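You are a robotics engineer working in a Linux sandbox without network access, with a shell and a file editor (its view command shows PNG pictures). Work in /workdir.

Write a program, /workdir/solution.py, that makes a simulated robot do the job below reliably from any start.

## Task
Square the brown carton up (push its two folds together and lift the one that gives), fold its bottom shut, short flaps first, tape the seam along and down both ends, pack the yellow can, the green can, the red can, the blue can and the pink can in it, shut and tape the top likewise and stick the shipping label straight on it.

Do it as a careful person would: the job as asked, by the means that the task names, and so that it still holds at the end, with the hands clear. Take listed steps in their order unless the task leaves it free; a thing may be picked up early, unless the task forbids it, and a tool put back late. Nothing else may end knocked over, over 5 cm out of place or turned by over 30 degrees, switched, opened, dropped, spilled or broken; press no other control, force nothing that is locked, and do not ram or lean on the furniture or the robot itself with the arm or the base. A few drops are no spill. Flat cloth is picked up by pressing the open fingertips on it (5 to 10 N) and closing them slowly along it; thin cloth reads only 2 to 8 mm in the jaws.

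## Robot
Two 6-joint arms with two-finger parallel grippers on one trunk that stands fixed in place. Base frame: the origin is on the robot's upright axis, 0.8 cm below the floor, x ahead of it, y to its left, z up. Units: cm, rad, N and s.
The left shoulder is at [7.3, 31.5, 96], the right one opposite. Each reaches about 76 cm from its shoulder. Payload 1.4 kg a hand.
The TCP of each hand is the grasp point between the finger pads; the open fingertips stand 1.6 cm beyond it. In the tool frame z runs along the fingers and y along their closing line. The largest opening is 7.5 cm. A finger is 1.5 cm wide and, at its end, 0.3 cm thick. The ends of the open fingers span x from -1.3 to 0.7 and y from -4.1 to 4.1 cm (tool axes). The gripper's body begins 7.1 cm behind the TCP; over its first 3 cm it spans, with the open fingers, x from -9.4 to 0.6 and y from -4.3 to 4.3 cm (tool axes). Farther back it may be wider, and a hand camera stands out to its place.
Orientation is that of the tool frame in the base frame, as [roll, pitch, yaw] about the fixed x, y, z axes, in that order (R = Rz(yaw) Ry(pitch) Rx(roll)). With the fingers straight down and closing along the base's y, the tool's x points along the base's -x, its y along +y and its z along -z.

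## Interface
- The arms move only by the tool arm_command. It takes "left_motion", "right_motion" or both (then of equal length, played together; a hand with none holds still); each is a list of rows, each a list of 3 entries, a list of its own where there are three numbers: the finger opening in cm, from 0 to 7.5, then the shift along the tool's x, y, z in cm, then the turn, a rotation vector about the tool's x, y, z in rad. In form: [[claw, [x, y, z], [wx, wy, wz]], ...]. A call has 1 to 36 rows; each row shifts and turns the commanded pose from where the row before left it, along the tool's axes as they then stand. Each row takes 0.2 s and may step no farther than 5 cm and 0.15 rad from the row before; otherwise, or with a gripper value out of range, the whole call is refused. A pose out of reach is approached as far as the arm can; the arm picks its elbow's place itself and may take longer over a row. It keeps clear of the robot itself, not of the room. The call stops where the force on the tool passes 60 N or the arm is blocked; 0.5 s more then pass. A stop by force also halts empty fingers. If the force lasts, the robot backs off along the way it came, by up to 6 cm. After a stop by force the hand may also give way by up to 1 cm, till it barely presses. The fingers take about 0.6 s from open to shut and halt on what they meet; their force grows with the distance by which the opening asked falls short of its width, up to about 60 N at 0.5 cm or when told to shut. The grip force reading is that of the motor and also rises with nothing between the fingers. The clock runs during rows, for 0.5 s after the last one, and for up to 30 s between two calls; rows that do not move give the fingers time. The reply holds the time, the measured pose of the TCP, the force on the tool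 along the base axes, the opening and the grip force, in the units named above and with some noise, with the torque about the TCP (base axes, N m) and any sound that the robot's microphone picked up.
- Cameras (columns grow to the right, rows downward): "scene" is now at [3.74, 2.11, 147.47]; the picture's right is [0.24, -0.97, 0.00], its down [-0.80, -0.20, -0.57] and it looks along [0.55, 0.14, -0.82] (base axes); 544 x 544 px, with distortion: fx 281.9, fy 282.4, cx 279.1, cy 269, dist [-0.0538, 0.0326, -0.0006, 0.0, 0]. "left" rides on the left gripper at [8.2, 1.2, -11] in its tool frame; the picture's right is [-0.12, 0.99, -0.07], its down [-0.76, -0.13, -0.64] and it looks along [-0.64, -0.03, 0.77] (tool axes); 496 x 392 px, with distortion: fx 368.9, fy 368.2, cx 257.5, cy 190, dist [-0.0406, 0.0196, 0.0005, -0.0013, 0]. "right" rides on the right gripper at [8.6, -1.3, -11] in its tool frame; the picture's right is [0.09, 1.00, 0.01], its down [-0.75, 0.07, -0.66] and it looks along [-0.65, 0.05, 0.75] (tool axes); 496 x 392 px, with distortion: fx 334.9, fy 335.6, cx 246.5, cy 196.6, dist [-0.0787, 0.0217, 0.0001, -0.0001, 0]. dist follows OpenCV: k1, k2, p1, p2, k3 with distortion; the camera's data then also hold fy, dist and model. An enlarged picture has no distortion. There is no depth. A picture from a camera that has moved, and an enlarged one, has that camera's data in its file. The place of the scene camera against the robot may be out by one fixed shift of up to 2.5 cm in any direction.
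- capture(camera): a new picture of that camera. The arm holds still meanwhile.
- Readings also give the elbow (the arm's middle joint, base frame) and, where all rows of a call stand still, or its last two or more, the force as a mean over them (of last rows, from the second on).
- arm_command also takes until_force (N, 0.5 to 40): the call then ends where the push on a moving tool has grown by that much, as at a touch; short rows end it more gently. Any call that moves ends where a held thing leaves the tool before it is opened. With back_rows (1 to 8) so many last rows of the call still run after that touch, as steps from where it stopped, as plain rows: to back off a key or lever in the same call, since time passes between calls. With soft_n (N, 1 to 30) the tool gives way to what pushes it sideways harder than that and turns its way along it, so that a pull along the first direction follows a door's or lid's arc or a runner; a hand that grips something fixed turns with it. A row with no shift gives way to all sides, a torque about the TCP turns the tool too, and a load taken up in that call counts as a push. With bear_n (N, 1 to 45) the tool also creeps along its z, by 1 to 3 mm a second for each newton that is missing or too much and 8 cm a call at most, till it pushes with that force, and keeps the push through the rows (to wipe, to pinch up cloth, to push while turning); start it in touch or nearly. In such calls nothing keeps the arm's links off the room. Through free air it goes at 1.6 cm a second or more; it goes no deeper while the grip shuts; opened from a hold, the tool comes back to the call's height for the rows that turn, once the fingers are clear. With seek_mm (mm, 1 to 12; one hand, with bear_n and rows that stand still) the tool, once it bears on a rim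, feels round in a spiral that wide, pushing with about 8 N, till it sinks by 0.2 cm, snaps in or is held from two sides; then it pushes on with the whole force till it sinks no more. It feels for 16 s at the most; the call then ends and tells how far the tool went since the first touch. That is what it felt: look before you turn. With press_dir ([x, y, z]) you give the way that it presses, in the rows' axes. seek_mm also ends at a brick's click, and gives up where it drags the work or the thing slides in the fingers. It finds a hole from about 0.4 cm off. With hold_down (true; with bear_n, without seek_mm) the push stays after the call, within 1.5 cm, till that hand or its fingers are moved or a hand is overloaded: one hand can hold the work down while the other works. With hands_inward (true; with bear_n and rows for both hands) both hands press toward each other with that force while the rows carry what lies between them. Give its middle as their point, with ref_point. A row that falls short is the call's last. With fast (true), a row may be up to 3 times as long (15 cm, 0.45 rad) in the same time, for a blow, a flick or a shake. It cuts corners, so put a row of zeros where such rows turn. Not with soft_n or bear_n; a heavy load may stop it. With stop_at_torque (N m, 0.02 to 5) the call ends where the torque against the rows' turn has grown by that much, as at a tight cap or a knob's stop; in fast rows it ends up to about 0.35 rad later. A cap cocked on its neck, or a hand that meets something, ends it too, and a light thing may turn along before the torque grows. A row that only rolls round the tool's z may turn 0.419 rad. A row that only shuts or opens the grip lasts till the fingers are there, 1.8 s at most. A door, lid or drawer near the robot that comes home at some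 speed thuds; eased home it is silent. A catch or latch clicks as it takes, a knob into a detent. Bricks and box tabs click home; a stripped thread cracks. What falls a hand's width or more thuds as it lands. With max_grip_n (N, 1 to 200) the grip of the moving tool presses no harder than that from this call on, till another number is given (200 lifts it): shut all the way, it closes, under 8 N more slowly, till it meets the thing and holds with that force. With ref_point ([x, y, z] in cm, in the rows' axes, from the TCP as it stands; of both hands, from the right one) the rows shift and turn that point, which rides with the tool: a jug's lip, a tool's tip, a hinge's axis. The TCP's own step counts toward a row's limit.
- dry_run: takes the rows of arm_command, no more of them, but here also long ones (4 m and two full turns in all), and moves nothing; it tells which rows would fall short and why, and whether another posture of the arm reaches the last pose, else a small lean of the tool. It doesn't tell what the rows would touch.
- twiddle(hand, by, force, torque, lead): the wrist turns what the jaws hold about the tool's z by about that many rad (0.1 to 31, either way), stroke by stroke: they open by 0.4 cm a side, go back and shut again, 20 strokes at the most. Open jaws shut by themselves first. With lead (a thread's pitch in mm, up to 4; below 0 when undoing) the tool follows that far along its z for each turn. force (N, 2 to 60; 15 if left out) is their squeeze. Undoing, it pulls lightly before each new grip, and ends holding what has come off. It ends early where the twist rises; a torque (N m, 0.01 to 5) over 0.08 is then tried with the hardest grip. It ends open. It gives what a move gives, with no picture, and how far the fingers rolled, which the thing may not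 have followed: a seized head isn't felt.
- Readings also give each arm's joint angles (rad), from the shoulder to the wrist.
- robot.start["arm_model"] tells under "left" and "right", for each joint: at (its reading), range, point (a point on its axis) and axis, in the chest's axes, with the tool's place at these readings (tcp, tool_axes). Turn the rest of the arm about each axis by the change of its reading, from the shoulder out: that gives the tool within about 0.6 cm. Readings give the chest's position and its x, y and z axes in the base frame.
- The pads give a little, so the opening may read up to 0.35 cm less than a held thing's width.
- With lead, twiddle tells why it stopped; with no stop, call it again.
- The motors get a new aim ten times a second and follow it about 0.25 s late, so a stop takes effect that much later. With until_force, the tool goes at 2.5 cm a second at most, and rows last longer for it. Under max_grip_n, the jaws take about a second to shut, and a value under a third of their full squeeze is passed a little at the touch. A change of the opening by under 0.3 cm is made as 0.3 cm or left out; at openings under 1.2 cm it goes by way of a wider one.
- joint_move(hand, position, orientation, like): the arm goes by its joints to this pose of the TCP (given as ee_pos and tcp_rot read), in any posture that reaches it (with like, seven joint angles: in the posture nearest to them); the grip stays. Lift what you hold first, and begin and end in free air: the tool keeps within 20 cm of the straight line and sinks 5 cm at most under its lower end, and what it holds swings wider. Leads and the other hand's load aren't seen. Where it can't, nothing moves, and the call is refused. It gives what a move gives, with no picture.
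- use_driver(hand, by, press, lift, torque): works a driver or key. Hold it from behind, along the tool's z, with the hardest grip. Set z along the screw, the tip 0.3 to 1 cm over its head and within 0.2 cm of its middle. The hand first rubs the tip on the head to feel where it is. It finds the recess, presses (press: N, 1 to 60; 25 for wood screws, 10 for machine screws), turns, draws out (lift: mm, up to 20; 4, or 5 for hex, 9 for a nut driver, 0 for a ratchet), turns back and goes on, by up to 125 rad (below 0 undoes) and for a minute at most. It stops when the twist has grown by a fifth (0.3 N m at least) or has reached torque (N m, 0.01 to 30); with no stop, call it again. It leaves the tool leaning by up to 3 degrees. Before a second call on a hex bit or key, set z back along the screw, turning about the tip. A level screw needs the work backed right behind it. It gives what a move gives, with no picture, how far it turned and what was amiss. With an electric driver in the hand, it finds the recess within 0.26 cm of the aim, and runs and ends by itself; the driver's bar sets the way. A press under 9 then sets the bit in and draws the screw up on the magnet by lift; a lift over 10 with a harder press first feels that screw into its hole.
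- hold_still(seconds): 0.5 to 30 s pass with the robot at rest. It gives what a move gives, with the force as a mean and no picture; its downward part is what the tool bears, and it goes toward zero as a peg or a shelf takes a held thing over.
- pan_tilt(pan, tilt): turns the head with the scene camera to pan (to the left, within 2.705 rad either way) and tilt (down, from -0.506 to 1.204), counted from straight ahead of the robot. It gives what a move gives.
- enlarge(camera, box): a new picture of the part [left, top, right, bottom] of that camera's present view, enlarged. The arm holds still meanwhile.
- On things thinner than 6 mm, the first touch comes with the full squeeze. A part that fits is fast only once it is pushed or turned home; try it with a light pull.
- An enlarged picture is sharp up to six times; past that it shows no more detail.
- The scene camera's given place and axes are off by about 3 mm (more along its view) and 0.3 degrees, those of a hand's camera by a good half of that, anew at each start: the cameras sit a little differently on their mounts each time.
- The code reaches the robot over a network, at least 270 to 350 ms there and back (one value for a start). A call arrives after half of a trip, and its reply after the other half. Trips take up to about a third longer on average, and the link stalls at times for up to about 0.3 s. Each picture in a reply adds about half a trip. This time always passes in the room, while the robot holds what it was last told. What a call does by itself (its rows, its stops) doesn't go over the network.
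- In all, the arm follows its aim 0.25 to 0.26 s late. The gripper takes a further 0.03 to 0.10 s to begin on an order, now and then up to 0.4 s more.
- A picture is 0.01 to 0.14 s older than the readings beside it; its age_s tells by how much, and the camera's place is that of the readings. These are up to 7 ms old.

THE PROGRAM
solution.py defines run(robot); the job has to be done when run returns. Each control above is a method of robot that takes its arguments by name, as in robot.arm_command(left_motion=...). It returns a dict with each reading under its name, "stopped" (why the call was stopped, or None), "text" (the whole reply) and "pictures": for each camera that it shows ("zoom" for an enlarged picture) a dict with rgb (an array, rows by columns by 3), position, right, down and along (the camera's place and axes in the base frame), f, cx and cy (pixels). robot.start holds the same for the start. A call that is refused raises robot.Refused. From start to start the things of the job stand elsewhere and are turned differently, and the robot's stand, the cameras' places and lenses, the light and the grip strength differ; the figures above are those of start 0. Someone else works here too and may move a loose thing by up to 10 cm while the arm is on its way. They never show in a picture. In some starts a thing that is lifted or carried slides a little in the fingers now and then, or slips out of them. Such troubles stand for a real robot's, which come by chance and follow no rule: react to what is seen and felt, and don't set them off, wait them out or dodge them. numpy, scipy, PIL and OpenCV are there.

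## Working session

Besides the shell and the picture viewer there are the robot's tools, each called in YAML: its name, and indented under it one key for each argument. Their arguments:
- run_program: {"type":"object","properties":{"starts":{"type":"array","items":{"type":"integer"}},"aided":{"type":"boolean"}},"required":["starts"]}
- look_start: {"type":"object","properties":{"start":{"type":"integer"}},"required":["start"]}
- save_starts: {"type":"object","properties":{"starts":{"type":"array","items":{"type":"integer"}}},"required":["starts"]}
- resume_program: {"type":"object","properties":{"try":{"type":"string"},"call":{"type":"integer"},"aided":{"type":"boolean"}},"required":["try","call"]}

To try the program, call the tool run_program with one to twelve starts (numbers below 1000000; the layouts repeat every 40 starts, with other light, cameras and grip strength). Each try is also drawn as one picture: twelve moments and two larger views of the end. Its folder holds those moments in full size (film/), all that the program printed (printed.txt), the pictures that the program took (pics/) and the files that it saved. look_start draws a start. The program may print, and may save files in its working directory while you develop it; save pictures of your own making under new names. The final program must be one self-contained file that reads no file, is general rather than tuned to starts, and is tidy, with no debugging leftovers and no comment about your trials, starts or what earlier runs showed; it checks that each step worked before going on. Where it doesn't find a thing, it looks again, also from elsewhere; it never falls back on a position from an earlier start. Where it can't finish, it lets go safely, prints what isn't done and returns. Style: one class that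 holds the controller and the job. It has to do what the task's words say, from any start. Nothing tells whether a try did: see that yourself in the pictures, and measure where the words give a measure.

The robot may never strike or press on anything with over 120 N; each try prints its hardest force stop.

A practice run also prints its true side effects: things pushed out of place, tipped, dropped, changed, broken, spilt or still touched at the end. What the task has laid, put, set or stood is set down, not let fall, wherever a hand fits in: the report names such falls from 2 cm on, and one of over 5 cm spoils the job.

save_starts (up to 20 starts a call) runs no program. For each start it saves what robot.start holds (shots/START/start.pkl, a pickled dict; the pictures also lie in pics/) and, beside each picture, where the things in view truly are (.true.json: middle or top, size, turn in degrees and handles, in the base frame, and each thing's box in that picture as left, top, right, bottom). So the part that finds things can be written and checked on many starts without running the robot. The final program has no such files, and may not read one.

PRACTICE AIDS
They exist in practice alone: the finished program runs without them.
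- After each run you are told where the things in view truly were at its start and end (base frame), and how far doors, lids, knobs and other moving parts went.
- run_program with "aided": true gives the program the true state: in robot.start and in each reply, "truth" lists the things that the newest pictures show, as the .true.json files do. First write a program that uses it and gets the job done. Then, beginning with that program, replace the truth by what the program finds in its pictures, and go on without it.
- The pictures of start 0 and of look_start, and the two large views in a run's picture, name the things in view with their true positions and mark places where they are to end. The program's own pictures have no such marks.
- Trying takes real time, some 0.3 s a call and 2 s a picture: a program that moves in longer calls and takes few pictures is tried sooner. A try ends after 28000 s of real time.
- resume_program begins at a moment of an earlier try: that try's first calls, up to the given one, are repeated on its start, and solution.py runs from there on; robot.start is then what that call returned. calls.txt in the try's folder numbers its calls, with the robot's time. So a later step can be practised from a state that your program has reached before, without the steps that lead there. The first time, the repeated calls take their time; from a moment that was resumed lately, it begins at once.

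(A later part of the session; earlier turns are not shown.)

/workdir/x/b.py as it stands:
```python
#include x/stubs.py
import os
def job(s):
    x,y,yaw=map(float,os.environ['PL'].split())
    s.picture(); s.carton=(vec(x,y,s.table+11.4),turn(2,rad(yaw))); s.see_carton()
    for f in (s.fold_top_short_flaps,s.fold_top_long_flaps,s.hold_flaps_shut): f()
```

```bash
cd /workdir && cat src/50_square.py src/55_fold.py
```

```text
    # ------------------------------------------------------------------ squaring up

    @staticmethod
    def at_fold(hand, x, z, force=NIL):
        """Shut fingers that point down and in at a fold of the flat carton."""
        return touch(vec(x, 0, z), frame(-SIDE[hand] * X - Z, -Y), 0, force)

    def squaring_zone(self, pose):
        """Balls that cover the room needed to slide the flat carton to a pose, open it and work on it."""
        sheet = np.array([(x, y, 0.5) for x in np.linspace(-9, 24, 9) for y in np.linspace(-11.5, 11.5, 7)])
        sweep = np.vstack([p + sheet @ axes.T for p, axes in (between(self.carton, pose, t) for t in (0.35, 0.7, 1))])
        overhang = pose[0] + np.array([(-18, y, 9) for y in range(-12, 13, 4)]) @ pose[1].T
        arms = [self.balls_at(hand, placed(pose, self.at_fold(hand, x, 0.8))) for hand, x in zip(HANDS, (-12, 27))]
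        return (np.vstack([sweep, overhang, self.bench + 16 * Z, arms[0][0], arms[1][0]]),
                np.r_[[2.5] * (len(sweep) + len(overhang)), 18, arms[0][1], arms[1][1]])

    def squaring_place(self):
        """The place for the flat carton that is near the bench and has the fewest things in the way."""
        def cost(pose):
            gaps = self.gaps(self.squaring_zone(pose), 'table', 'carton')
            return (sum(4 * (gap < 1) if name in SLOTS else 5 * max(2 - gap, 0) ** 2 for name, gap in gaps.items())
                    + 100 * max(0.35 - self.margin('left', placed(pose, self.at_fold('left', -11, 0))), 0)
                    + norm(pose[0] - self.bench - 4 * Y) + 0.3 * abs(deg(yaw_of(pose)) + 90))

        return min(((self.bench + vec(x, y, 0), turn(2, rad(yaw))) for x in (-1, 1, 3, 5) for y in range(-2, 19, 2)
                    for yaw in (-105, -97, -90, -83, -75)), key=cost)

    def make_room(self):
        """Stands cans aside that are in the way, and slides the flat carton to where both hands get at its folds."""
        for _ in range(4):
            place = self.squaring_place()
            zone = self.squaring_zone(place)
            self.log('place', place[0], deg(yaw_of(place)), {k: round(float(v), 1) for k, v in self.gaps(zone, 'table', 'carton').items() if v < 2})  #DEV
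            for colour in sorted(SLOTS, key=lambda name: -self.cans[name][1]):
                if self.gaps(zone)[colour] < 1 or self.cans[colour][1] < 20 and self.cans[colour][0] < 60:
                    self.shift_can(colour, zone)
            self.slide_flat_carton(place)
            room = min(self.gaps(self.squaring_zone(self.carton), 'table', 'carton').values())
            self.log('room', room, apart(self.carton, place))  #DEV
            if apart(self.carton, place) < (3.5 if room > 0.2 else 1):
                return
        raise RuntimeError('the flat carton does not slide')

    def slide_flat_carton(self, place):
        def press(hand, height, force=0):
            point = vec(7.5 + 13 * SIDE[hand], np.clip(36 - start[0][0], -4.5, 7), height)
            to_base = (ARMS[hand][1] - start[0]) @ start[1] - point
            return touch(point, downward(np.arctan2(to_base[1], to_base[0]), 3), 0, -force * Z)

        start = self.carton
        self.approach(**{hand: lambda hand=hand: press(hand, 6) for hand in HANDS})
        self.move_both(self.carton, press, [(1,), (0.8, 7)])
        self.show('pressed')  #DEV
        self.move(**{hand: [placed(between(self.carton, place, t), press(hand, 0.8, 7)) for t in np.linspace(0, 1, 7)]
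                     for hand in HANDS})
        self.show('slid')  #DEV
        self.move(**{hand: changed(self.aim[hand], force=self.push(hand) * (X + Y) - 7 * Z) for hand in HANDS})
        self.show('pushed')  #DEV
        self.move_both(place, press, [(1,), (8,)])
        self.carton = place
        self.see_carton()

    def approach(self, **aims):
        """Takes the hands to aims in the carton's frame, and follows if the carton has been moved meanwhile."""
        for _ in range(4):
            before = self.carton
            for hand, aim in aims.items():
                self.travel(hand, aim(), self.carton)
            self.see_carton()
            if apart(self.carton, before) < 1.2:
                return
        raise RuntimeError('the carton does not stay in its place')

    def open_carton(self):
        """Pushes the folds together and lifts the one that gives till the carton is past square."""
        def brace(force):
            return self.at_fold('left', -10.6, level['left'], vec(force, 0, -3))

        def lift(angle, force):
            fold = 10.2 * X + turn(1, -rad(angle)) @ X * 15
            return self.at_fold('right', fold[0], level['right'] + fold[2], -force * unit(fold + 10.6 * X))

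        outside = {'left': -12, 'right': 27}
        self.approach(**{hand: lambda hand=hand: self.at_fold(hand, outside[hand], 8) for hand in HANDS})
        self.move(self.carton, **{hand: self.at_fold(hand, outside[hand], -0.2, -2 * Z) for hand in HANDS})
        level = {hand: self.tip(hand)[2] - self.table for hand in HANDS}
        self.log('level', level)  #DEV
        if max(level.values()) > 1.2:
            raise RuntimeError('a hand does not get down to its fold')
        self.move(self.carton, 0.5, left=[self.at_fold('left', x, level['left'] + 0.1) for x in (-12, -10.6)],
                  right=[self.at_fold('right', x, level['right'] + 0.5) for x in (27, 25.7)])
        for squeeze in (30, 37, 44):
            self.move(self.carton, left=brace(squeeze), right=lift(2, squeeze), dwell=1)
            self.move(self.carton, 0.4, left=[brace(squeeze), brace(0.6 * squeeze)],
                      right=[lift(8, squeeze), lift(18, 0.6 * squeeze)])
            self.show('lifted')  #DEV
            self.shear = 20
            self.see_carton()
            if self.shear > 12:
                break
        else:
            raise RuntimeError('the fold does not give')
        easing = [(angle, np.interp(angle, (30, 50, 70), (11, 7, 5))) for angle in np.linspace(30, 104, 8)]
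        self.move(self.carton, 1, left=[brace(force * np.cos(rad(angle) / 2.5)) for angle, force in easing],
                  right=[lift(*step) for step in easing], dwell=2)
        self.show('104'); self.snap('104', self.carton[0] + 7 * Z, 25)  #DEV
        self.carton = (self.carton[0] + self.carton[1][:, 0] * max(self.carton[0][1] - 5, 0), self.carton[1])
        self.move(self.carton, 1, left=changed(brace(0), 0.4 * Z, force=4 * X), right=lift(100, 5))
        self.move(self.carton, 1, left=brace(0), right=[lift(angle, force) for angle, force in ((90, 2), (75, 1), (60, 0))])
        self.move(self.carton, left=[self.at_fold('left', -12, 1.5), self.at_fold('left', -14, 8)],
                  right=[changed(lift(60, 0), vec(3, 0, 1.5)), changed(lift(60, 0), vec(6, 0, 6))])
        self.shear = 55
        self.see_carton()

    def stand_carton_up(self):
        """Takes the lying tube by its upper bottom flap and tips it onto its top flaps."""
        def pinch(tipped, pitch, lift, opening=0):
            fingers = turn(0, -rad(pitch)) @ Z
            hinge = vec(WIDTH * np.cos(rad(self.shear)), -HEIGHT - FLAP, WIDTH * np.sin(rad(self.shear)))
            return (vec(0, foot, lift) + turn(0, -rad(tipped)) @ hinge - 5.5 * fingers, frame(fingers, X), opening, NIL)

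        foot = HEIGHT / 2 + FLAP
        self.park('left')
        self.approach(right=lambda: changed(pinch(0, 120, 0.5, 4), -5.5 * Y))
        self.move(self.carton, 2, right=[changed(pinch(0, 120, -0.8, 4), -4.5 * Y), pinch(0, 120, -2.3, 4)])
        self.move(self.carton, 0.5, right=pinch(0, 115, 0.3), dwell=1)
        if self.opening('right') < 0.12:
            raise RuntimeError('the fingers missed the flap')
        axes = turn(2, rad(-45 - self.shear / 2))
        goal = (self.bench - axes @ vec(WIDTH / 2 * np.cos(rad(self.shear)), foot + WIDTH / 2 * np.sin(rad(self.shear)), 0), axes)
        self.move(step=2, right=[placed(between(self.carton, goal, t), pinch(tipped, pitch, 1.5))
                                 for tipped, pitch, t in ((20, 118, 0.2), (38, 135, 0.6), (60, 160, 1))])
        self.move(goal, 1, right=[pinch(60, 160, 0), pinch(75, 160, 0), pinch(90, 158, 0)])
        self.grip(5, 'right')
        self.nudge('right', -6 * self.aim['right'][1][:, 2])
        self.stance, self.carton = 'bottom up', (self.bench + (HEIGHT + FLAP) * Z, axes)
        self.see_carton()

    def true_carton_up(self):
        """Shears the standing tube by its short flaps until it springs back to square."""
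        def pinch(hand, shear, height, opening):
            half = turn(2, rad(shear - 90) / 2)
            return half.T @ X * SIDE[hand] * LENGTH / 2 + (6 + height) * Z, half @ frame(0.5 * Y - Z, -Y), opening, NIL

        beyond = 53
        for _ in range(4):
            self.approach(**{hand: lambda hand=hand: placed((NIL, turn(2, rad(self.shear - 90) / 2)), pinch(hand, self.shear, 5, 5))
                             for hand in HANDS[::-1]})
            self.move_both((self.carton[0], self.carton[1] @ turn(2, rad(self.shear - 90) / 2)), pinch, [(self.shear, 4, 5), (self.shear, 0, 5)])
            self.grip(0, *HANDS)
            if min(map(self.opening, HANDS)) < 0.12:
                raise RuntimeError('the fingers missed a flap')
            way = np.sign(90 - self.shear)
            self.carton, self.shear = (self.bench + vec(-2, 0, HEIGHT + FLAP), turn(2, -np.pi / 2)), 90
            self.move_both(self.carton, pinch, [(90, 1, 0), (90 + way * beyond / 2, 1, 0), (90 + way * beyond, 1, 0)], spin=0.08, dwell=2)
            self.snap('sheared', self.carton[0])  #DEV
            self.move_both(self.carton, pinch, [(90 + way * beyond / 2, 1, 0), (90, 1, 0), (90, 0, 0)], spin=0.08)
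            self.grip(4, *HANDS)
            self.move_both(self.carton, pinch, [(90, 5, 4)])
            self.see_carton()
            if abs(self.shear - 90) < 4:
                return
            beyond = beyond + 6 if np.sign(90 - self.shear) == way else 30
        raise RuntimeError('the carton does not stay square')

    # ------------------------------------------------------------------ folding

    def splay_long_flaps(self, rock=0):
        """Bends both a little outward, so that the short flaps pass between them.

        For want of reach, the empty carton may be rocked toward the robot meanwhile.
        """
        def pinch(hand, height, opening, angle=0):
            out, ahead = -SIDE[hand] * Y, np.sign((self.carton[0] - ARMS[hand][1]) @ self.carton[1][:, 0]) * X
            place, lean = (2, 0.4) if hand == 'left' and not rock else (-6, 1.1)
            flap = out * WIDTH / 2, rotation(np.cross(Z, out) * rad(angle))
            return placed(flap, (height * Z + place * ahead, frame(lean * ahead - Z, -ahead), opening, NIL))

        self.approach(**{hand: lambda hand=hand: pinch(hand, 10.5, 4.5) for hand in HANDS[::-1]})
        self.move_both(self.carton, pinch, [(9.5, 4.5), (6, 4.5)])
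        self.grip(0, *HANDS)
        (p, axes), edge = self.carton, vec(0, -WIDTH / 2, -HEIGHT - FLAP)
        rocked = axes @ turn(0, rad(rock))
        self.move_both((p + (axes - rocked) @ edge, rocked), pinch, [(6, 0, 14)], spin=0.06, dwell=1)
        self.snap('splayed', p)  #DEV
        self.move_both(self.carton, pinch, [(6, 0, 3)], spin=0.06)
        self.grip(3, *HANDS)
        self.move_both(self.carton, pinch, [(10.5, 3, 1)])
        self.flaps[2:] = -3

    def fold_bottom_short_flaps(self):
        """Folds both at once, and then so far into the carton that they spring back to level."""
        def fork(hand, angle, radius=6.3, force=0):
            return on_flap(SIDE[hand] * X, 0.3 * Y, angle, radius, force, np.interp(angle, (60, 80), (4, 0)))

        def poke(hand, angle, radius=3.6, force=0):
            return on_flap(SIDE[hand] * X, 0.3 * Y, angle, radius, force, 0, np.interp(angle, (90, 140), (8, 2)))

        self.approach(**{hand: lambda hand=hand: fork(hand, -12, 9.5) for hand in HANDS})
        self.move_both(self.carton, fork, [(-12, 9), (-12,), (-5,)] + [(a, 6.3, min(a / 3, 3.5)) for a in range(0, 101, 5)], step=0.6)
        self.move_both(self.carton, lambda hand, a: on_flap(SIDE[hand] * X, 0.3 * Y, a, 6.3), [(85,), (65,), (45,)])
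        self.move_both(self.carton, poke, [(45,)])
        self.flaps[:2] = 65
        self.see_carton()
        if self.flaps[:2].min() < 30:
            raise RuntimeError('a short flap does not fold')
        for deepest in (150, 160, 165):
            angles = np.linspace(55, deepest, 10)
            self.move_both(self.carton, poke, [(a, 3.6, np.interp(a, (60, 120), (0, 4))) for a in angles], step=1, dwell=2)
            self.move_both(self.carton, poke, [(a,) for a in angles[::-2]] + [(45, 4), (20, 10)])
            self.flaps[:2] = 92
            self.see_carton()
            if self.flaps[:2].min() > 88:
                return
        raise RuntimeError('the short flaps do not stay down')

    def turn_carton(self, goal):
        """Leads the carton by a long flap to a pose."""
        def reach(grasp):
            return self.margin(grasp[0], *[placed(pose, changed(grasp[1], 5 * Z)) for pose in poses])

        poses = [between(self.carton, goal, t) for t in np.linspace(0, 1, 7)]
        hand, pinch = max(((hand, (vec(x, y * WIDTH / 2, 6), frame(lean * X - Z, camera * X), 5, NIL))
                           for hand, x, y, lean, camera in product(HANDS, (-5, 5), (-1, 1), (-0.5, 0.5), (-1, 1))), key=reach)
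        self.park(OTHER[hand])
        self.approach(**{hand: lambda: changed(pinch, 5 * Z)})
        self.move(self.carton, **{hand: [changed(pinch, 4 * Z), pinch]})
        self.grip(0, hand)
        self.move(**{hand: [placed(pose, changed(pinch, opening=0)) for pose in poses]})
        self.grip(5, hand)
        self.nudge(hand, 5 * Z)
        self.carton = goal
        self.see_carton()

    @staticmethod
    def long_fork(hand, angle, radius=6.3, force=0, give=0, opening=None):
        """The aim for folding the long flap on the hand's own side."""
        opening = np.interp(angle, (60, 80), (3.5, 0)) if opening is None else opening
        tilt, lean = (np.interp(angle, (0, 45), (18, 26)), 0.25) if hand == 'left' else (28, 0.2)
        out = -SIDE[hand] * Y
        return on_flap(out, lean * X, angle, radius, force, opening, tilt, -give * np.cos(rad(angle)) * out)

    def fold_bottom_long_flaps(self):
        """Creases one after the other, while the other hand keeps the carton from sliding."""
        fork = self.long_fork
        stroke = [(a, np.interp(a, (80, 95), (5, 8))) for a in (15, 30, 45, 60, 70, 80, 90, 95)]
        self.approach(**{hand: lambda hand=hand: fork(hand, 0, 9.5, give=-1.5) for hand in HANDS})
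        self.move(self.carton, right=[fork('right', 0, give=-1.2), fork('right', 0)],
                  left=[fork('left', 0, 3.5, give=-0.8), fork('left', 0, 3.5)])
        self.move(self.carton, 0.8, right=[fork('right', a, 6.3, f, 0.7) for a, f in stroke],
                  left=[fork('left', 0, 3.5, f * max(np.cos(rad(a)), 0)) for a, f in stroke], dwell=1)
        self.snap('right', self.carton[0])  #DEV
        self.move(self.carton, 2, right=[fork('right', a, opening=0) for a in (75, 60, 45, 30)] + [fork('right', 20, 3.2, opening=0)],
                  left=[fork('left', 0, 3.5, give=-1), fork('left', 0, give=-1.2)])
        self.flaps[2] = 48
        self.see_carton()
        self.move(self.carton, 0.8, left=fork('left', 0),
                  right=[fork('right', a, 3.2, f, opening=0) for a, f in ((45, 2), (60, 6), (75, 9), (92, 14))])
        anchor = fork('right', 92, 3.2, 14)
        self.move(self.carton, 0.8, left=[fork('left', a, 6.3, f, 1) for a, f in stroke],
                  right=[changed(anchor, force=anchor[3] + f * max(np.cos(rad(a)), 0) * Y) for a, f in stroke], dwell=1)
        self.snap('left', self.carton[0])  #DEV
        self.move(self.carton, 2, left=[fork('left', a, opening=0) for a in (75, 60, 45, 30)] + [fork('left', 20, 9, opening=0)],
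                  right=[fork('right', a, 3.2, opening=0) for a in (75, 60, 45, 30)] + [fork('right', 0, 9, opening=0)])
        self.flaps[3] = 48
        self.see_carton()
        if self.flaps[2:].min() < 35:
            raise RuntimeError('the long flaps are not creased')

    def turn_carton_over(self):
        """Lifts it between a left fingertip, as the pivot, and the open right fingers, which roll it round."""
        def pivot(height, gap=0, force=0):
            way = turn(1, -rad(np.interp(height, (12, 29), (20, 60)))) @ -Z
            return touch(vec(0, wall + gap, height), frame(0.4 * way - Y, -X - way[0] * Z), 0, -force * Y)

        def roller(height, roll, tilt, gap=0, force=0):
            axes = turn(0, -rad(tilt)) @ turn(1, rad(roll + 12)) @ frame(Y, X)
            return touch(vec(0, -wall - gap - 2.6 * np.sin(rad(tilt)), height), axes, 5, force * Y)

        wall, start, top, end, squeeze = (WIDTH + BOARD) / 2, 11.4, 29, 7.6, 10
        down = (-(HEIGHT + FLAP) * Z, EYE)
        self.approach(left=lambda: placed(down, pivot(start + 2, 4)), right=lambda: placed(down, roller(start + 2, 22, 18, 4)))
        foot, goal = (self.carton[0] + down[0], self.carton[1]), (self.bench, turn(2, rad(-16)))
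        self.move(foot, 0.7, left=[pivot(start, 2), pivot(start), pivot(start, 0, squeeze)],
                  right=[roller(start, 10, 18, 2), roller(start, 0, 18), roller(start, 0, 18, 0, squeeze)], dwell=1)
        self.show('squeezed')  #DEV
        self.move(left=[placed(foot, pivot(20, 0, squeeze)), placed(goal, pivot(top, 0, squeeze))],
                  right=[placed(foot, roller(20, 0, 13, 0, squeeze)), placed(goal, roller(top, 0, 0, 0, squeeze))])
        self.show('lifted'); self.snap('lifted', goal[0] + 29 * Z)  #DEV
        self.move(goal, right=[roller(top, roll, 0, 0, squeeze) for roll in range(30, 181, 30)])
        self.show('rolled'); self.snap('rolled', goal[0] + 29 * Z)  #DEV
        self.move(goal, left=[pivot(height, 0, squeeze) for height in (18, end + 1)],
                  right=[roller(height, 180, 20, 0, squeeze) for height in (18, end + 1)])
        self.move(goal, 0.5, left=[pivot(end - 0.3, 0, squeeze), pivot(end - 0.3)],
                  right=[roller(end - 0.3, 180, 20, 0, squeeze), roller(end - 0.3, 180, 20)])
        self.move(goal, left=[pivot(end, 2), pivot(end + 6, 4)], right=[roller(end, 180, 20, 2), roller(end + 6, 180, 20, 4)])
        self.stance, self.flaps = 'upright', np.zeros(4)
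        self.carton, self.shear = (goal[0] + (HEIGHT + BOARD) * Z, goal[1]), 180 - self.shear
        self.see_carton()

    def fold_top_short_flaps(self):
        """Folds one after the other onto the cans, and leaves one left fingertip on each, since they spring back."""
        def near(angle, radius=5, force=0, give=0):
            return on_flap(-X, 0.3 * Y, angle, radius, force, np.interp(angle, (60, 80), (3, 0)), 40,
                           vec(give * np.cos(rad(angle)), -0.5, 0))

        def far(angle, radius=6.2, force=0, give=0):
            return on_flap(X, -0.3 * Y, angle, radius, force, 4, min(angle / 5, 12) - radius,
                           vec(-give * np.cos(rad(angle)), 0.5, 0))

        def bridge(angle, force=0):
            return on_flap(X, -0.3 * Y, angle, 6.9, force, 7.5, 0, 4.2 * Y)

        down = 90 + 8 * (self.carton[0][2] - 0.5 - self.cans['pink'][2])
        stroke = [(a, np.interp(a, (35, 60), (6, 4))) for a in (10, 20, 30, 45, 60, 75, 90, down)]
        self.approach(left=lambda: far(0, 9.5, give=-2), right=lambda: near(0, 9.5, give=-2))
        self.move(self.carton, right=[near(0, give=-1.3), near(0)], left=[far(0, 3, give=-1.3), far(0, 3)])
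        self.move(self.carton, 0.6, right=[near(a, 5, f, 0.5) for a, f in stroke] + [near(down, 5, 15)],
                  left=[far(0, 3, f * max(np.cos(rad(a)), 0)) for a, f in stroke])
        self.show('near')  #DEV
        self.move(self.carton, left=[far(0, 3, give=-1.3), far(0, give=-1.5)])
        self.flaps[0] = down
        self.see_carton()
        hold, along = self.aim['right'], self.carton[1][:, 0]
        self.move(self.carton, left=far(0))
        self.move(step=0.6, left=[placed(self.carton, far(a, 6.2, f, 1)) for a, f in stroke],
                  right=[changed(hold, force=hold[3] + f * max(np.cos(rad(a)), 0) * along) for a, f in stroke])
        self.show('far'); self.snap('down', self.carton[0], 16)  #DEV
        self.move(self.carton, left=[far(a) for a in (80, 65, 50, 35)] + [bridge(35)])
        self.flaps[1] = 55
        self.see_carton()
        self.move(self.carton, 0.6, left=[bridge(a) for a in np.linspace(40, down, 6)] + [bridge(down, 18)])
        self.log('bridge', (self.tip('left') - self.carton[0]) @ self.carton[1]); self.picture('left')  #DEV
        self.move(self.carton, right=[changed(near(down), way) for way in (NIL, vec(-4, -1, 2), vec(-7, -2, 10))])
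        self.flaps[:2] = down
        self.see_carton()
        if self.flaps[:2].min() < 85:
            raise RuntimeError('a short flap sprang up')

    def fold_top_long_flaps(self):
        """The right hand folds its flap and keeps it down, so that the left one is free to crease the other."""
        def right(angle, radius=5, force=0, give=0):
            return on_flap(-Y, 0.2 * X, angle, radius, force, np.interp(angle, (30, 50), (2, 0)),
                           np.interp(angle, (70, 90), (42, 38)), 6.5 * X + give * np.cos(rad(angle)) * Y)

        def left(*arguments, **options):
            return placed((5.5 * X, EYE), self.long_fork('left', *arguments, **options))

        angles = (15, 30, 40, 50, 60, 70, 80, 90)
        self.travel('right', right(0, 9, give=-2.5), self.carton)
        self.move(self.carton, right=[right(0, give=-1.2), right(0)])
        hold, across = self.aim['left'], self.carton[1][:, 1]
        self.move(step=0.8, right=[placed(self.carton, right(a, 5, 6, 0.7)) for a in angles],
                  left=[changed(hold, force=hold[3] - 5 * np.cos(rad(a)) * across) for a in angles])
        self.show('right'); self.snap('right', self.carton[0], 16)  #DEV
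        self.move(left=[changed(hold), changed(hold, 10 * Z + across)])
        anchor = on_flap(-Y, 0.2 * X, 91, 5, 14, 0, 28, 6.5 * X)
        self.move(self.carton, right=anchor)
        self.flaps[:3] = 90
        self.travel('left', left(0, 9.5, give=-1.5), self.carton)
        self.see_carton()
        hold = self.aim['right']
        self.move(self.carton, left=[left(0, give=-1.2), left(0)])
        self.move(step=0.8, left=[placed(self.carton, left(a, 6.3, 5, 1)) for a in angles], dwell=1,
                  right=[changed(hold, force=hold[3] + 5 * np.cos(rad(a)) * across) for a in angles])
        self.show('left'); self.snap('left', self.carton[0], 16)  #DEV
        self.move(self.carton, 2, left=[left(95, 6.3, 8)] + [left(a, opening=0) for a in (75, 60, 45, 30)] + [left(20, 10, opening=0)])
        self.flaps[3] = 48
        self.see_carton()

    def slide_shut_carton(self, goal):
        """Both hands lead the carton to a pose as they press on its top; then the right one lets go."""
        p, axes = self.carton
        holds = {hand: placed((-p @ axes, axes.T), changed(self.aim[hand], force=-12 * Z)) for hand in HANDS}
        self.move(**{hand: [placed(between(self.carton, goal, t), holds[hand]) for t in (0, 0.5, 1)] for hand in HANDS},
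                  step=0.8)
        self.move(goal, right=[changed(holds['right']), changed(holds['right'], vec(4, -6, 3))])
        self.move(goal, left=changed(holds['left'], force=-24 * Z))
        self.carton = goal

    def turn_shut_carton(self, goal):
        def press(hand, height, force=0):
            return touch(vec(0, -5.5 * SIDE[hand], height + 0.2), self.long_fork(hand, 90)[1], 0, -force * Z)

        self.approach(**{hand: lambda hand=hand: press(hand, 5) for hand in HANDS})
        self.move_both(self.carton, press, [(0,), (0, 12)])
        self.slide_shut_carton(goal)
        self.move(goal, left=[press('left', 0), press('left', 7)])
        self.park('left')
        self.see_carton()
```

```bash
cd /workdir && cat src/60_tape.py src/70_label.py src/90_run.py src/dev.py x/stubs.py x/full.py
```

```text
    # ------------------------------------------------------------------ taping

    @staticmethod
    def gun_grasp(way):
        """The aim (gun frame) at the handle: 1 is the grasp for taping, -1 has the hand the other way round."""
        return GUN_GRIP + (way - 1) * 0.7 * X, frame(vec(0.4 - 0.11 * way, 0, -1), way * X), 5.5, NIL

    def take_gun(self):
        """Takes it for taping; if it points the wrong way for that, it is laid aside first."""
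        def cost(pose):
            balls = pose[0] + GUN_BALLS[:, :3] @ pose[1].T, GUN_BALLS[:, 3]
            room = min(*self.gaps(balls, 'table', *GUN_PARTS).values(), *[self.inside_table(p) - 2 for p in balls[0]])
            return (norm(pose[0] - self.gun[0]) + pose[0][1] + 30 * max(3 - room, 0)
                    + 300 * max(0.25 - self.margin('right', placed(pose, self.gun_grasp(1))), 0))

        if self.margin('right', placed(self.gun, self.gun_grasp(1))) < -0.15:
            self.grip_gun(-1)
            self.gun_home = self.gun_home or self.gun
            self.put_gun_down(min(((vec(x, y, self.gun[0][2]), turn(2, rad(yaw))) for x in range(28, 50, 3)
                                   for y in range(-46, -29, 3) for yaw in (-80, -95)), key=cost))
        self.grip_gun(1)

    def grip_gun(self, way):
        grasp = self.gun_grasp(way)
        for _ in range(4):
            before = self.gun
            self.travel('right', changed(grasp, 9 * Z), self.gun)
            self.see_gun('right')
            if norm(self.gun[0] - before[0]) < 1.5:
                self.move(self.gun, 2, right=[changed(grasp, 5 * Z), grasp])
                self.grip(0, 'right')
                if 1.5 < self.opening('right') < 3:
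                    self.hold_gun_at(*grasp[:2])
                    for part in GUN_PARTS:
                        del self.obstacles[part]
                    self.nudge('right', 12 * Z)
                    return
                self.grip(5.5, 'right')
                self.nudge('right', 9 * Z)
        raise RuntimeError('the tape gun could not be gripped')

    def hold_gun_at(self, p, axes):
        """Notes the tool's pose in the gun's frame."""
        self.held['right'] = {'grasp': (p, axes, 0, NIL), 'tip': (GUN_ROLLER - p) @ axes, 'weight': 4.5,
                              'middle': (vec(2, -0.5, 0) - p) @ axes,
                              'balls': np.c_[(GUN_BALLS[:, :3] - p) @ axes, GUN_BALLS[:, 3]]}

    def put_gun_down(self, pose):
        grasp, self.gun = self.held['right']['grasp'], pose
        self.travel('right', changed(grasp, 11 * Z), pose)
        self.move(pose, right=changed(grasp, 1.5 * Z))
        self.move(pose, 0.5, right=changed(grasp, 0.3 * Z))
        self.held['right'] = None
        self.move(pose, right=grasp, dwell=2)
        self.grip(5, 'right')
        self.nudge('right', 9 * Z)
        self.see_gun('right')

    def roller_at(self, x, z, lean, along=0, up=0):
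        """The aim (carton frame) with the roller over the seam and the handle leaning toward the robot."""
        axes = turn(1, -rad(lean)) @ np.c_[-Z, X, -Y]
        aim = placed((vec(x, 0, z) - axes @ GUN_ROLLER, axes), self.held['right']['grasp'])
        return changed(aim, force=vec(along, 0, up))

    def roll(self, *waypoints, step=0.5, dwell=0):
        """Moves the gun while the left hand leans against its push; gives the roller's x and z, and the replies."""
        hold, along = self.aim['left'], self.carton[1][:, 0]
        aims = [placed(self.carton, self.roller_at(*waypoint)) for waypoint in waypoints]
        text = self.move(step=step, dwell=dwell, right=aims,
                         left=[changed(hold, force=hold[3] * Z - along * (aim[3] @ along)) for aim in aims])
        x, y, z = (self.tip('right') - self.carton[0]) @ self.carton[1]
        self.log('roll', vec(*waypoints[-1]), 'at', vec(x, y, z), 'F', (self.push('right') @ self.carton[1]).round(), 'lean', round(deg(np.arcsin((self.pose('right')[1] @ self.held['right']['grasp'][1].T)[2, 1]))), 'rips', text.count('rip,') + text.count('rip\n') + text.endswith('rip'))  #DEV
        return x, z, text

    @staticmethod
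    def across_seam(height, opening, force=0):
        """The left hand's aim with one fingertip on each long flap, at the near end."""
        return touch(vec(-6.5, 0, height + 0.2), frame(0.3 * X - Z, -X), opening, -force * Z)

    def hold_flaps_shut(self):
        self.approach(left=lambda: self.across_seam(8.5, 7.5))
        self.move(self.carton, 1, dwell=3, left=[self.across_seam(*waypoint) for waypoint in (
            (7, 7.5), (3.6, 7.5), (2, 6.3, 4), (1, 5.7, 8), (0, 5.5, 24), (0, 3, 24))])

    def tape_seam(self):
        """With the flaps held shut: up the far end, along the seam and down the near end, feeling for both edges."""
        def beside_seam(height, force=0):
            return touch(vec(-2, 6.3, height + 0.2), self.long_fork('left', 90)[1], 0, -force * Z)

        self.flaps[:] = 90
        self.see_carton()
        self.travel('right', self.roller_at(14.5, 3, 12), self.carton)
        self.picture('right')  #DEV
        self.move(self.carton, right=[self.roller_at(14, -6, 8), self.roller_at(12.4, -6, 8)])
        wall = self.roll((11.5, -6, 8, -6), dwell=2)[0]
        x = wall = self.roll((wall, -5, 8, -5, 1), (wall, -1.5, 14, -4.5, 1), step=0.4)[0]
        for height in np.arange(-1.1, 4, 0.35):
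            x, top, _ = self.roll((wall, height, 14, -4.5 if x > wall - 0.3 else -2.5, 0.7), step=0.2)
            if x < wall - 1:
                break
        top = self.roll((wall - 1.2, top + 0.1, 14))[1]
        self.roll((wall - 1.2, top - 0.1, 14, 0, -5.5))
        top = self.roll((wall - 5.5, top, 3, -1, -6))[1]
        self.move(left=[changed(self.aim['left']), changed(self.aim['left'], self.carton[1] @ vec(-2, 2, 2.5))])
        self.move(self.carton, left=[changed(beside_seam(3), vec(-4, 1, 0)), beside_seam(3), beside_seam(0), beside_seam(0, 20)])
        self.snap('hold2', self.carton[0], 16)  #DEV
        top = self.roll((0, top, 20, -1, -6), (-7, top, 38, -1, -6), (-9.5, top, 43, -1, -4.5), step=0.6)[1]
        for place in np.arange(-10.2, -16, -0.5):
            x, z, _ = self.roll((place, top, 45, -0.5, np.interp(place, (-11.7, -10.7), (-2.7, -4))), step=0.25)
            if z < top - 0.7:
                break
        x = self.roll((x, top - 1.5, 50, 0, -1), (x, top - 1.7, 54, 4, -1), step=0.4)[0]
        x, z, _ = self.roll((x, top - 6.2, 54, 4.5, -1.5), step=0.4)
        self.cut_tape(x, z)
        self.move(self.carton, left=[beside_seam(0), beside_seam(7)])

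    def cut_tape(self, x, z):
        text = self.roll((x, z, 40, 5), (x - 0.5, z - 0.3, 28, 5), dwell=1)[2]
        text += self.roll((x - 3, z, 30), (x - 3.5, 7, 30), step=1.5)[2]
        self.snap('cut', self.carton[0], 16)  #DEV
        if 'snap' not in text:
            raise RuntimeError('the tape was not cut')

    # ------------------------------------------------------------------ the label

    @staticmethod
    def at_label(camera, pitch, opening):
        """The aim (label frame) with one finger over and one under the label's free end."""
        return touch(vec(1.4 - LABEL[0] / 2, 0, -0.15), turn(1, rad(pitch)) @ frame(X, camera * Y), opening)

    def label_grasp(self):
        """The side of the right hand's camera and the pitch of its fingers that suit the feeder's place."""
        def worth(grasp):
            aims = [placed(self.label, changed(self.at_label(*grasp, 2.5), way)) for way in (NIL, -4 * X, 10 * Z)]
            gap = min(self.gaps(self.balls_at('right', *aims), 'feeder').values())
            return min(self.margin('right', *aims), 0.25) + min(gap, 0.7) / 5 - grasp[1] / 200

        return max(product((-1, 1), (30, 38)), key=worth)

    def take_label(self, camera, pitch):
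        aim = self.at_label(camera, pitch, 2.5)
        for _ in range(4):
            before = self.label
            self.travel('right', changed(aim, vec(-4, 0, 0.6)), self.label)
            self.see_label()
            if norm(self.label[0] - before[0]) < 1.5:
                self.move(self.label, 0.7, right=aim)
                self.move(self.label, 0.3, right=changed(aim, 0.8 * Z, 0), dwell=2)
                self.move(self.label, 1, right=changed(aim, vec(-1, 0, 14), 0))
                if not self.see_label():
                    balls = (vec(-2, 0, -2), vec(1, -2, -5), vec(1, 2, -5)) - aim[0]
                    self.held['right'] = {'tip': FINGERTIP, 'weight': 0, 'middle': NIL,
                                          'balls': np.c_[balls @ aim[1], [4] * 3]}
                    return
        raise RuntimeError('the label could not be taken')

    def stick_label(self):
        """Lays it on a long flap from its far end on, pins it with the left hand, lets go and presses it all over."""
        def lay(droop, opening=0):
            return touch(5 * X - turn(1, rad(droop)) @ X * 9.5, self.at_label(camera, 22, 0)[1], opening)

        def dab(x, y, height=0, force=0):
            return touch(vec(x, y, height + 0.3), frame(-0.25 * Y - Z, Y), 3, -force * Z)

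        camera, pitch = self.label_grasp()
        self.turn_shut_carton(self.on_bench(1, 4, 20))
        self.take_label(camera, pitch)
        self.approach(right=lambda: changed(lay(36), vec(0, -3, 5)))
        place = (self.carton[0] - 3 * self.carton[1][:, 1], self.carton[1])
        self.move(place, 0.7, right=[lay(droop) for droop in (36, 28, 20, 14, 8)])
        self.held['right'] = None
        self.travel('left', dab(3, 0, 6), place)
        self.move(place, 1, left=[dab(3, 0), dab(3, 0, 0, 9)], dwell=1)
        self.move(place, 0.5, right=[changed(lay(8, 1.5), way) for way in (0.7 * Z, vec(-5, 0, 1.5))])
        self.nudge('right', 5 * Z)
        self.park('right')
        self.move(place, left=[dab(3, 0), dab(3, 0, 1.2)])
        for y, x in product((0, -2.5, 2.5), (3.2, 1.6, 0, -1.6, -3.2)):
            self.move(place, left=[dab(x, y, 1.2), dab(x, y), dab(x, y, 0, 12), dab(x, y, 0, 12), dab(x, y), dab(x, y, 1.2)])
        self.nudge('left', 6 * Z)
        self.park('left')
        self.check_label(place)

    # ------------------------------------------------------------------ the job

    def on_bench(self, x, y, yaw):
        """A pose of the standing carton, near the place of work."""
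        return vec(self.bench[0] + x, self.bench[1] + y, self.carton[0][2]), turn(2, rad(yaw))

    def square_up(self):
        self.make_room()
        self.save('room')  #DEV
        self.open_carton()
        self.save('opened')  #DEV
        self.stand_carton_up()
        self.save('stood')  #DEV
        self.true_carton_up()

    def shut_bottom(self):
        self.splay_long_flaps(rock=8)
        self.fold_bottom_short_flaps()
        self.save('shorts')  #DEV
        self.turn_carton(self.on_bench(-0.5, -1, -16))
        self.fold_bottom_long_flaps()

    def tape_bottom(self):
        self.take_gun()
        self.hold_flaps_shut()
        self.tape_seam()
        self.put_gun_down(self.gun)

    def pack_cans(self):
        self.turn_carton(self.on_bench(-3, 9, -18))
        self.park('right')
        for colour in SLOTS:
            self.save(colour)  #DEV
            self.pack_can(colour)

    def shut_top(self):
        self.turn_carton(self.on_bench(-2, 5, 0))
        self.save('turned')  #DEV
        self.splay_long_flaps()
        self.fold_top_short_flaps()
        self.save('shorts')  #DEV
        self.fold_top_long_flaps()
        self.hold_flaps_shut()

    def tape_top(self):
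        self.slide_shut_carton(self.on_bench(0, 0, -16))
        self.take_gun()
        self.tape_seam()
        self.put_gun_down(self.gun)
        if self.gun_home is not None:
            self.grip_gun(-1)
            self.put_gun_down(self.gun_home)

    def steps(self):
        return {'measuring the arms': self.calibrate, 'finding the things': self.survey,
                'squaring the carton up': self.square_up, 'folding its bottom shut': self.shut_bottom,
                'taping the bottom': self.tape_bottom, 'turning the carton over': self.turn_carton_over,
                'packing the cans': self.pack_cans, 'folding the top shut': self.shut_top,
                'taping the top': self.tape_top, 'sticking the label on': self.stick_label}

import pickle, base64, json, traceback, time
np.set_printoptions(precision=2,suppress=True,linewidth=170)
class Dev(CartonPacker):
    def __init__(s,robot,state=None):
        s.n=0; super().__init__(robot); s.__dict__.update(state or {})
        if state and 'overview' in state: s.overview['rgb']=cv2.imdecode(s.overview['rgb'],1)
    def log(s,*a):
        with open('log.txt','a') as f: print(f'[{s.n}]',*[round(float(v),2) if isinstance(v,float) else v for v in a],file=f)
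    def dump(s,name,v): pickle.dump(v,open(name+'.pkl','wb'))
    def save(s,tag=''):
        s.dump(f'state_{s.n}',{k:v for k,v in s.__dict__.items() if k not in('robot','reading','misses')}|({'overview':s.overview|{'rgb':cv2.imencode('.jpg',s.overview['rgb'],[1,97])[1]}} if hasattr(s,'overview') else {})|{'reading':{k:v for k,v in s.reading.items() if k!='pictures'}}); s.log('CHECKPOINT',tag,'t',s.reading['t'])
    def call(s,name,**kw):
        s.n+=1; r=super().call(name,**kw)
        if getattr(s,'leant',0)>8: s.log('LEANT',s.leant)
        s.leant=0
        if r.get('stopped'): s.log('STOP',r['stopped'])
        for l in r['text'].split('\n'):
            if l and not l.startswith(('t:','left_','right_','chest','head','left joints','right joints','stopped','taken','stops so far')) and 'times; it has' not in l and set(l[7:].split(', '))!={'rip'}: s.log('TEXT',l)
        if r.get('truth') and r.get('pictures'): json.dump(r['truth'],open(f'truth_{s.n:03d}.json','w'))
        return r
    def lead(s,h,aim):
        m=inverse(s.arm[h],*s.within_reach(h,aim)[:2])
        if m[1]<0 and getattr(s,'warned',0)!=s.n: s.warned=s.n; s.log('UNREACHABLE',h,aim[0],*m)
        return super().lead(h,aim)
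    def picture(s,camera='scene',at=None,half=None):
        c=super().picture(camera,at,half); k=camera[0] if at is None else 'z'
        cv2.imwrite(f'p{s.n:03d}{k}.jpg',c['rgb'][...,::-1],[1,97]); s.dump(f'p{s.n:03d}{k}',{a:b for a,b in c.items() if a!='rgb'}|{'q':{h:s.joints(h) for h in HANDS},'w':{h:s.opening(h) for h in HANDS},'state':{k:v for k,v in s.__dict__.items() if k not in('robot','reading','overview','misses')}})
        return c
    def show(s,tag='',hands=HANDS):
        s.log(tag,*[v for h in hands for v in ('|',h[0],s.tip(h).round(1),'lag',s.lag(h).round(1),'F',s.push(h).round(0),'w',s.opening(h))])
    def truth(s): return {t['name']:t for t in s.reading.get('truth',[])}
    def tell(s,tag=''):
        T=s.truth(); b=T.get('brown carton'); i=T.get('brown carton inside')
        if T: s.log(tag,'TRUE',' '.join(''.join(w[:2] for w in k.split()[2:4])+'=%.0f'%t['now'] for k,t in sorted(T.items()) if abs(t.get('now',0))>0.9 and k[-9:] not in ('back wall','ight wall')),b and (b['centre'],b['yaw'],b['tilt']),i and i['top'])
    def snap(s,tag='',at=None,half=22):
        c=s.picture('scene',at,half); s.tell(tag); return c

def guarded(job):
    def run(robot):
        s=Dev(robot,STATE)
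        try: job(s)
        except Exception: s.log('FAILED',' | '.join(l.strip() for l in traceback.format_exc().split('\n')[3:] if l.strip(' ~^') and 'File' not in l)[-700:])
        s.save('end')
    return run
def _note(s):
    p,A=s.carton; sh=rad(s.shear)
    if s.stance=='lying':
        lo,hi=-10.6+min(0,15.2*np.cos(sh)),10.6+max(0,15.2*np.cos(sh)); h=15.2*np.sin(sh)+0.8; s.obstacles['carton']=(p+A@vec((lo+hi)/2,0,h/2),A,vec((hi-lo)/2,13.1,h/2))
    else:
        up=max(0.4,7.5*np.cos(rad(abs(s.flaps).min()))); h=p[2]-s.table; s.obstacles['carton']=(p+(up-h)/2*Z,A,vec(10.9+7.6*abs(np.cos(sh)),7.9,(up+h)/2))
def _carton(s):
    if s.carton is not None:
        _note(s); s.picture(at=s.obstacles['carton'][0],half=26 if s.stance=='lying' else 21); s.tell('see')
        if 'FAKE' in globals(): return
    T=s.truth(); t=T['brown carton inside' if s.stance=='lying' else 'brown carton']; yaw=rad(t['yaw'])
    if s.carton is not None and np.cos(yaw-yaw_of(s.carton))<0: yaw+=np.pi
    for k,f in (('left',1),('right',1),('back',-1)):
        if f'brown carton {k} wall' in T: s.shear=90+f*(T[f'brown carton {k} wall']['now']-90)
    A=turn(2,yaw); top=vec(*t['top']) if 'top' in t else vec(*t['centre'])+7.6*A[:,1]; sh=rad(s.shear)
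    if s.stance=='lying': s.carton=(top+A@vec(0,4.93,-7.9),A)
    else:
        p=top+A@vec(7.6*np.cos(sh)*(1 if s.stance=='bottom up' else -1),7.6*np.sin(sh)-7.6,0); p[2]=s.table+(18.6 if s.stance=='bottom up' else 11.4); s.carton=(p,A)
        for k,v in T.items():
            if ('bottom flap' if s.stance=='bottom up' else 'top flap') in k:
                d=(vec(*v['pivot'])-p)@A; s.flaps[int(d[0]>0) if abs(d[0])>abs(d[1]) else 2+int(d[1]>0)]=v['now']
    _note(s); s.log('   carton',s.carton[0],round(deg(yaw_of(s.carton))),s.shear,s.flaps,*[(k[0],((vec(*t['centre'])-s.carton[0])@A)[:2].round(1).tolist(),t['tilt']) for k,t in T.items() if k[-4:]==' can' and norm((vec(*t['centre'])-s.carton[0])[:2])<10 and t['centre'][2]<s.table+9])
def _can(s,c,cam):
    s.picture(cam); t=s.truth().get(c+' can')
    if t and 'FAKE' not in globals(): s.note_can(c,vec(*t['centre'][:2],t['foot_top_z'][1]))
def _gun(s,cam='scene'):
    s.picture(cam); t=s.truth().get('red tape gun'); s.gun=p,A=s.gun if not t or 'FAKE' in globals() and s.gun else (vec(*t['centre']),turn(2,rad(t['yaw'])))
    for k,(m,h) in GUN_PARTS.items(): s.obstacles[k]=(p+A@m,A,h)
def _survey(s):
    _gun(s); T=s.truth(); t=T['red can']; s.table=t['foot_top_z'][0]; s.can_radius=t['size'][0]/2; s.stance='lying'; s.shear=2; s.flaps=np.zeros(4); s.carton=None; _carton(s); s.cans={}
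    s.obstacles['table']=(vec(60,0,s.table-5),EYE,vec(45,90,5)); s.bench=vec(41,0,s.table)
    for c in SLOTS: t=T[c+' can']; s.note_can(c,vec(*t['centre'][:2],t['foot_top_z'][1]))
    t=T['shipping label']; s.label=p,A=vec(*t['centre']),turn(2,rad(t['yaw']+90)); s.obstacles['feeder']=(p+A@vec(2.55,0,-3.75),A,vec(5.9,6,3.75))
    if 'FAKE' in globals(): s.bench[0]+=float(__import__('os').environ.get('BX',0)); return
    s.find_table_outline(); s.log('bench',s.bench,s.inside_table((41,3)))
    for c in SLOTS: s.picture(at=s.cans[c]-4*Z,half=9)
    s.picture(at=s.gun[0],half=21); s.picture(at=s.label[0],half=16)
Dev.see_carton,Dev.see_can,Dev.see_gun,Dev.survey=_carton,_can,_gun,_survey
if 'FAKE' in globals(): Dev.inside_table=lambda s,p:min(p[0]-26,62-p[1])
def _label(s):
    s.picture(at=s.label[0],half=16); t=s.truth().get('label feeder'); l=s.truth().get('shipping label')
    if 'FAKE' in globals(): return s.aim['right'][2]>0
    if t: A=turn(2,rad(t['yaw']+90)); p=vec(*t['centre'])-A@vec(2.55,0,-3.75); s.label=p,A; s.obstacles['feeder']=(p+A@vec(2.55,0,-3.75),A,vec(5.9,6,3.75))
    return bool(l and norm(l['centre']-s.label[0])<2)
def _check(s,place):
    s.see_carton(); t=s.truth().get('shipping label'); s.log('label',t and ((vec(*t['centre'])-s.carton[0])@s.carton[1],t['yaw']+90-deg(yaw_of(s.carton)),t['foot_top_z']))
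Dev.see_label,Dev.check_label=_label,_check
#include x/stubs.py
def job(s):
    for k,f in s.steps().items():
        if 'FAKE' in globals() and f==s.calibrate: s.park(*HANDS); s.overview=s.picture(); continue
        f(); s.save(k)
```

```bash
cd /workdir && cat tools/o.py tools/ed.py tools/b.py tools/lg.sh tools/sum.sh; ls; d=$(ls -d */085_start55 2>/dev/null || true); echo $d; ls $d | head -20; ls $d | wc -l; ls $d/.. | tail -12; df -h . | tail -1
```

```text
import sys,glob,os; sys.path.insert(0,'/workdir'); os.environ['OMP_NUM_THREADS']='1'
from core import *
def rundir(r=None): return sorted(glob.glob('/workdir/runs/*'),key=os.path.getmtime)[-1] if r is None else glob.glob('/workdir/runs/'+str(r).zfill(3)+('' if 'start' in str(r) else '_*'))[0]
def loadf(f):
    c=pickle.load(open(f[:-4]+'.pkl','rb')); c['rgb']=cv2.imread(f)[...,::-1].copy(); t=os.path.dirname(f)+'/truth_'+os.path.basename(f)[1:-5]+'.json'
    c['truth']={a['name']:a for a in json.load(open(t))} if os.path.exists(t) else {}; return c
def loadp(run,n): return loadf(glob.glob(rundir(run)+'/p%03d?.jpg'%n)[0])
def shot_truth(k):
    return {t['name']:t for f in glob.glob(f'/workdir/shots/{k}/pics/*.true.json') for t in json.load(open(f))['things']}
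def draw(im,c,P,col=(0,255,255),r=1):
    for u in project(c,np.array(P)).reshape(-1,2): cv2.circle(im,(int(u[0]*8),int(u[1]*8)),r*8,col,-1,cv2.LINE_AA,3)
def sheet(ims,cols,size=None,f='/tmp/m.jpg'):
    ims=[cv2.resize(i,size,interpolation=cv2.INTER_AREA) for i in ims] if size else list(ims); ims+=[ims[0]*0]*(-len(ims)%cols)
    cv2.imwrite(f,np.vstack([np.hstack(ims[i:i+cols]) for i in range(0,len(ims),cols)]))
def sub(f,*pairs):
    f='/workdir/'+(f if '/' in f else 'src/'+f); t=open(f).read()
    for a,b in zip(pairs[::2],pairs[1::2]):
        assert a in t,(f,a); t=t.replace(a,b)
    open(f,'w').write(t)
def method(f,name,new):
    import re
    f='/workdir/src/'+f; t=open(f).read(); m=re.search(r'(    @staticmethod\n)?    def '+name+r'\(.*?(?=\n    (def |@|# ---)|\Z)',t,re.S)
    open(f,'w').write(t[:m.start()]+new.strip('\n')+('\n' if new else '')+t[m.end()+(not new):])
#!/usr/bin/env python3
# b.py x/file.py [run call] -> dev build ; b.py final -> clean build.  Always writes core.py (dev classes) for offline use
import sys,base64,glob,re,os
os.chdir('/workdir'); rd=lambda f:open(f).read() if os.path.exists(f) else ''
code=''.join(rd(f) for f in sorted(glob.glob('src/[0-9]*.py')))
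for k in ('CONSTANTS','HELPERS','INIT'): code=code.replace('#'+k+'\n',rd(f'src/{k.lower()}.py'))
open('core.py','w').write(code+rd('src/dev.py'))
if len(sys.argv)<2: sys.exit()
if sys.argv[1]=='final': code=re.sub(r'^.*#DEV\n','',code,flags=re.M)
else:
    st='STATE=None\n'
    if len(sys.argv)>2:
        d=glob.glob('runs/'+sys.argv[2]+('' if 'start' in sys.argv[2] else '*'))[0]
        import zlib
        st='import zlib\nSTATE=pickle.loads(zlib.decompress(base64.b64decode(%r)))\n'%base64.b64encode(zlib.compress(open(f'{d}/state_{sys.argv[3]}.pkl','rb').read())).decode()
    src=re.sub(r'^#include (\S+)$',lambda m:rd(m.group(1)),rd(sys.argv[1]),flags=re.M)
    code+=rd('src/dev.py')+st+src+'\nrun=guarded(job)\n'
compile(code,'s','exec'); open('solution.py','w').write(code)
#!/bin/bash
# lg.sh run start from [to] : compact log between call numbers
awk -v a=${3:-0} -v b=${4:-9999} '{n=substr($1,2)+0} n>=a&&n<=b' /workdir/runs/$(printf %03d $((10#$1)))_start$2/log.txt | grep -v -e TRUE -e tips | sed -E "s/np.float64\(([-0-9]*\.[0-9]{2})[0-9e-]*\)/\1/g; s/  +/ /g; s/\[ /[/g; s/ \]/]/g; s/\.([] ])/\1/g; s/\('[a-z]', .*//; s/FAILED.*\| (self[^|]*\|)?[^|]*\|/FAILED/; s/CHECKPOINT/CP/" | cut -c1-${W:-170}
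#!/bin/bash
# summary of the latest batch (or of runs matching $1)
cd /workdir/runs; p=${1:-$(ls -t | head -1 | cut -c1-3)}
for d in ${p}_*; do echo "$d: $(grep CHECKPOINT $d/log.txt | tail -2 | head -1 | sed 's/CHECKPOINT //') || $(grep -h 'FAILED\|STOP\|heard: [^rs]' $d/log.txt | sed 's/FAILED.*|//; s/RuntimeError: //' | cut -c1-${W:-130} | head -${N:-3} | tr '\n' ';')"; done; date
core.py
exp
lib0.py
pics
runs
shots
solution.py
src
start0
tools
x
runs/085_start55
calls.txt
film
film.png
log.txt
p004s.jpg
p004s.pkl
p005z.jpg
p005z.pkl
p007l.jpg
p007l.pkl
p009l.jpg
p009l.pkl
p011l.jpg
p011l.pkl
p013l.jpg
p013l.pkl
p015l.jpg
p015l.pkl
p017l.jpg
p017l.pkl
446
084_start53
084_start60
085_start41
085_start43
085_start44
085_start46
085_start49
085_start51
085_start52
085_start53
085_start54
085_start55
/dev/vda        252G  3.2G   78G   4% /
```

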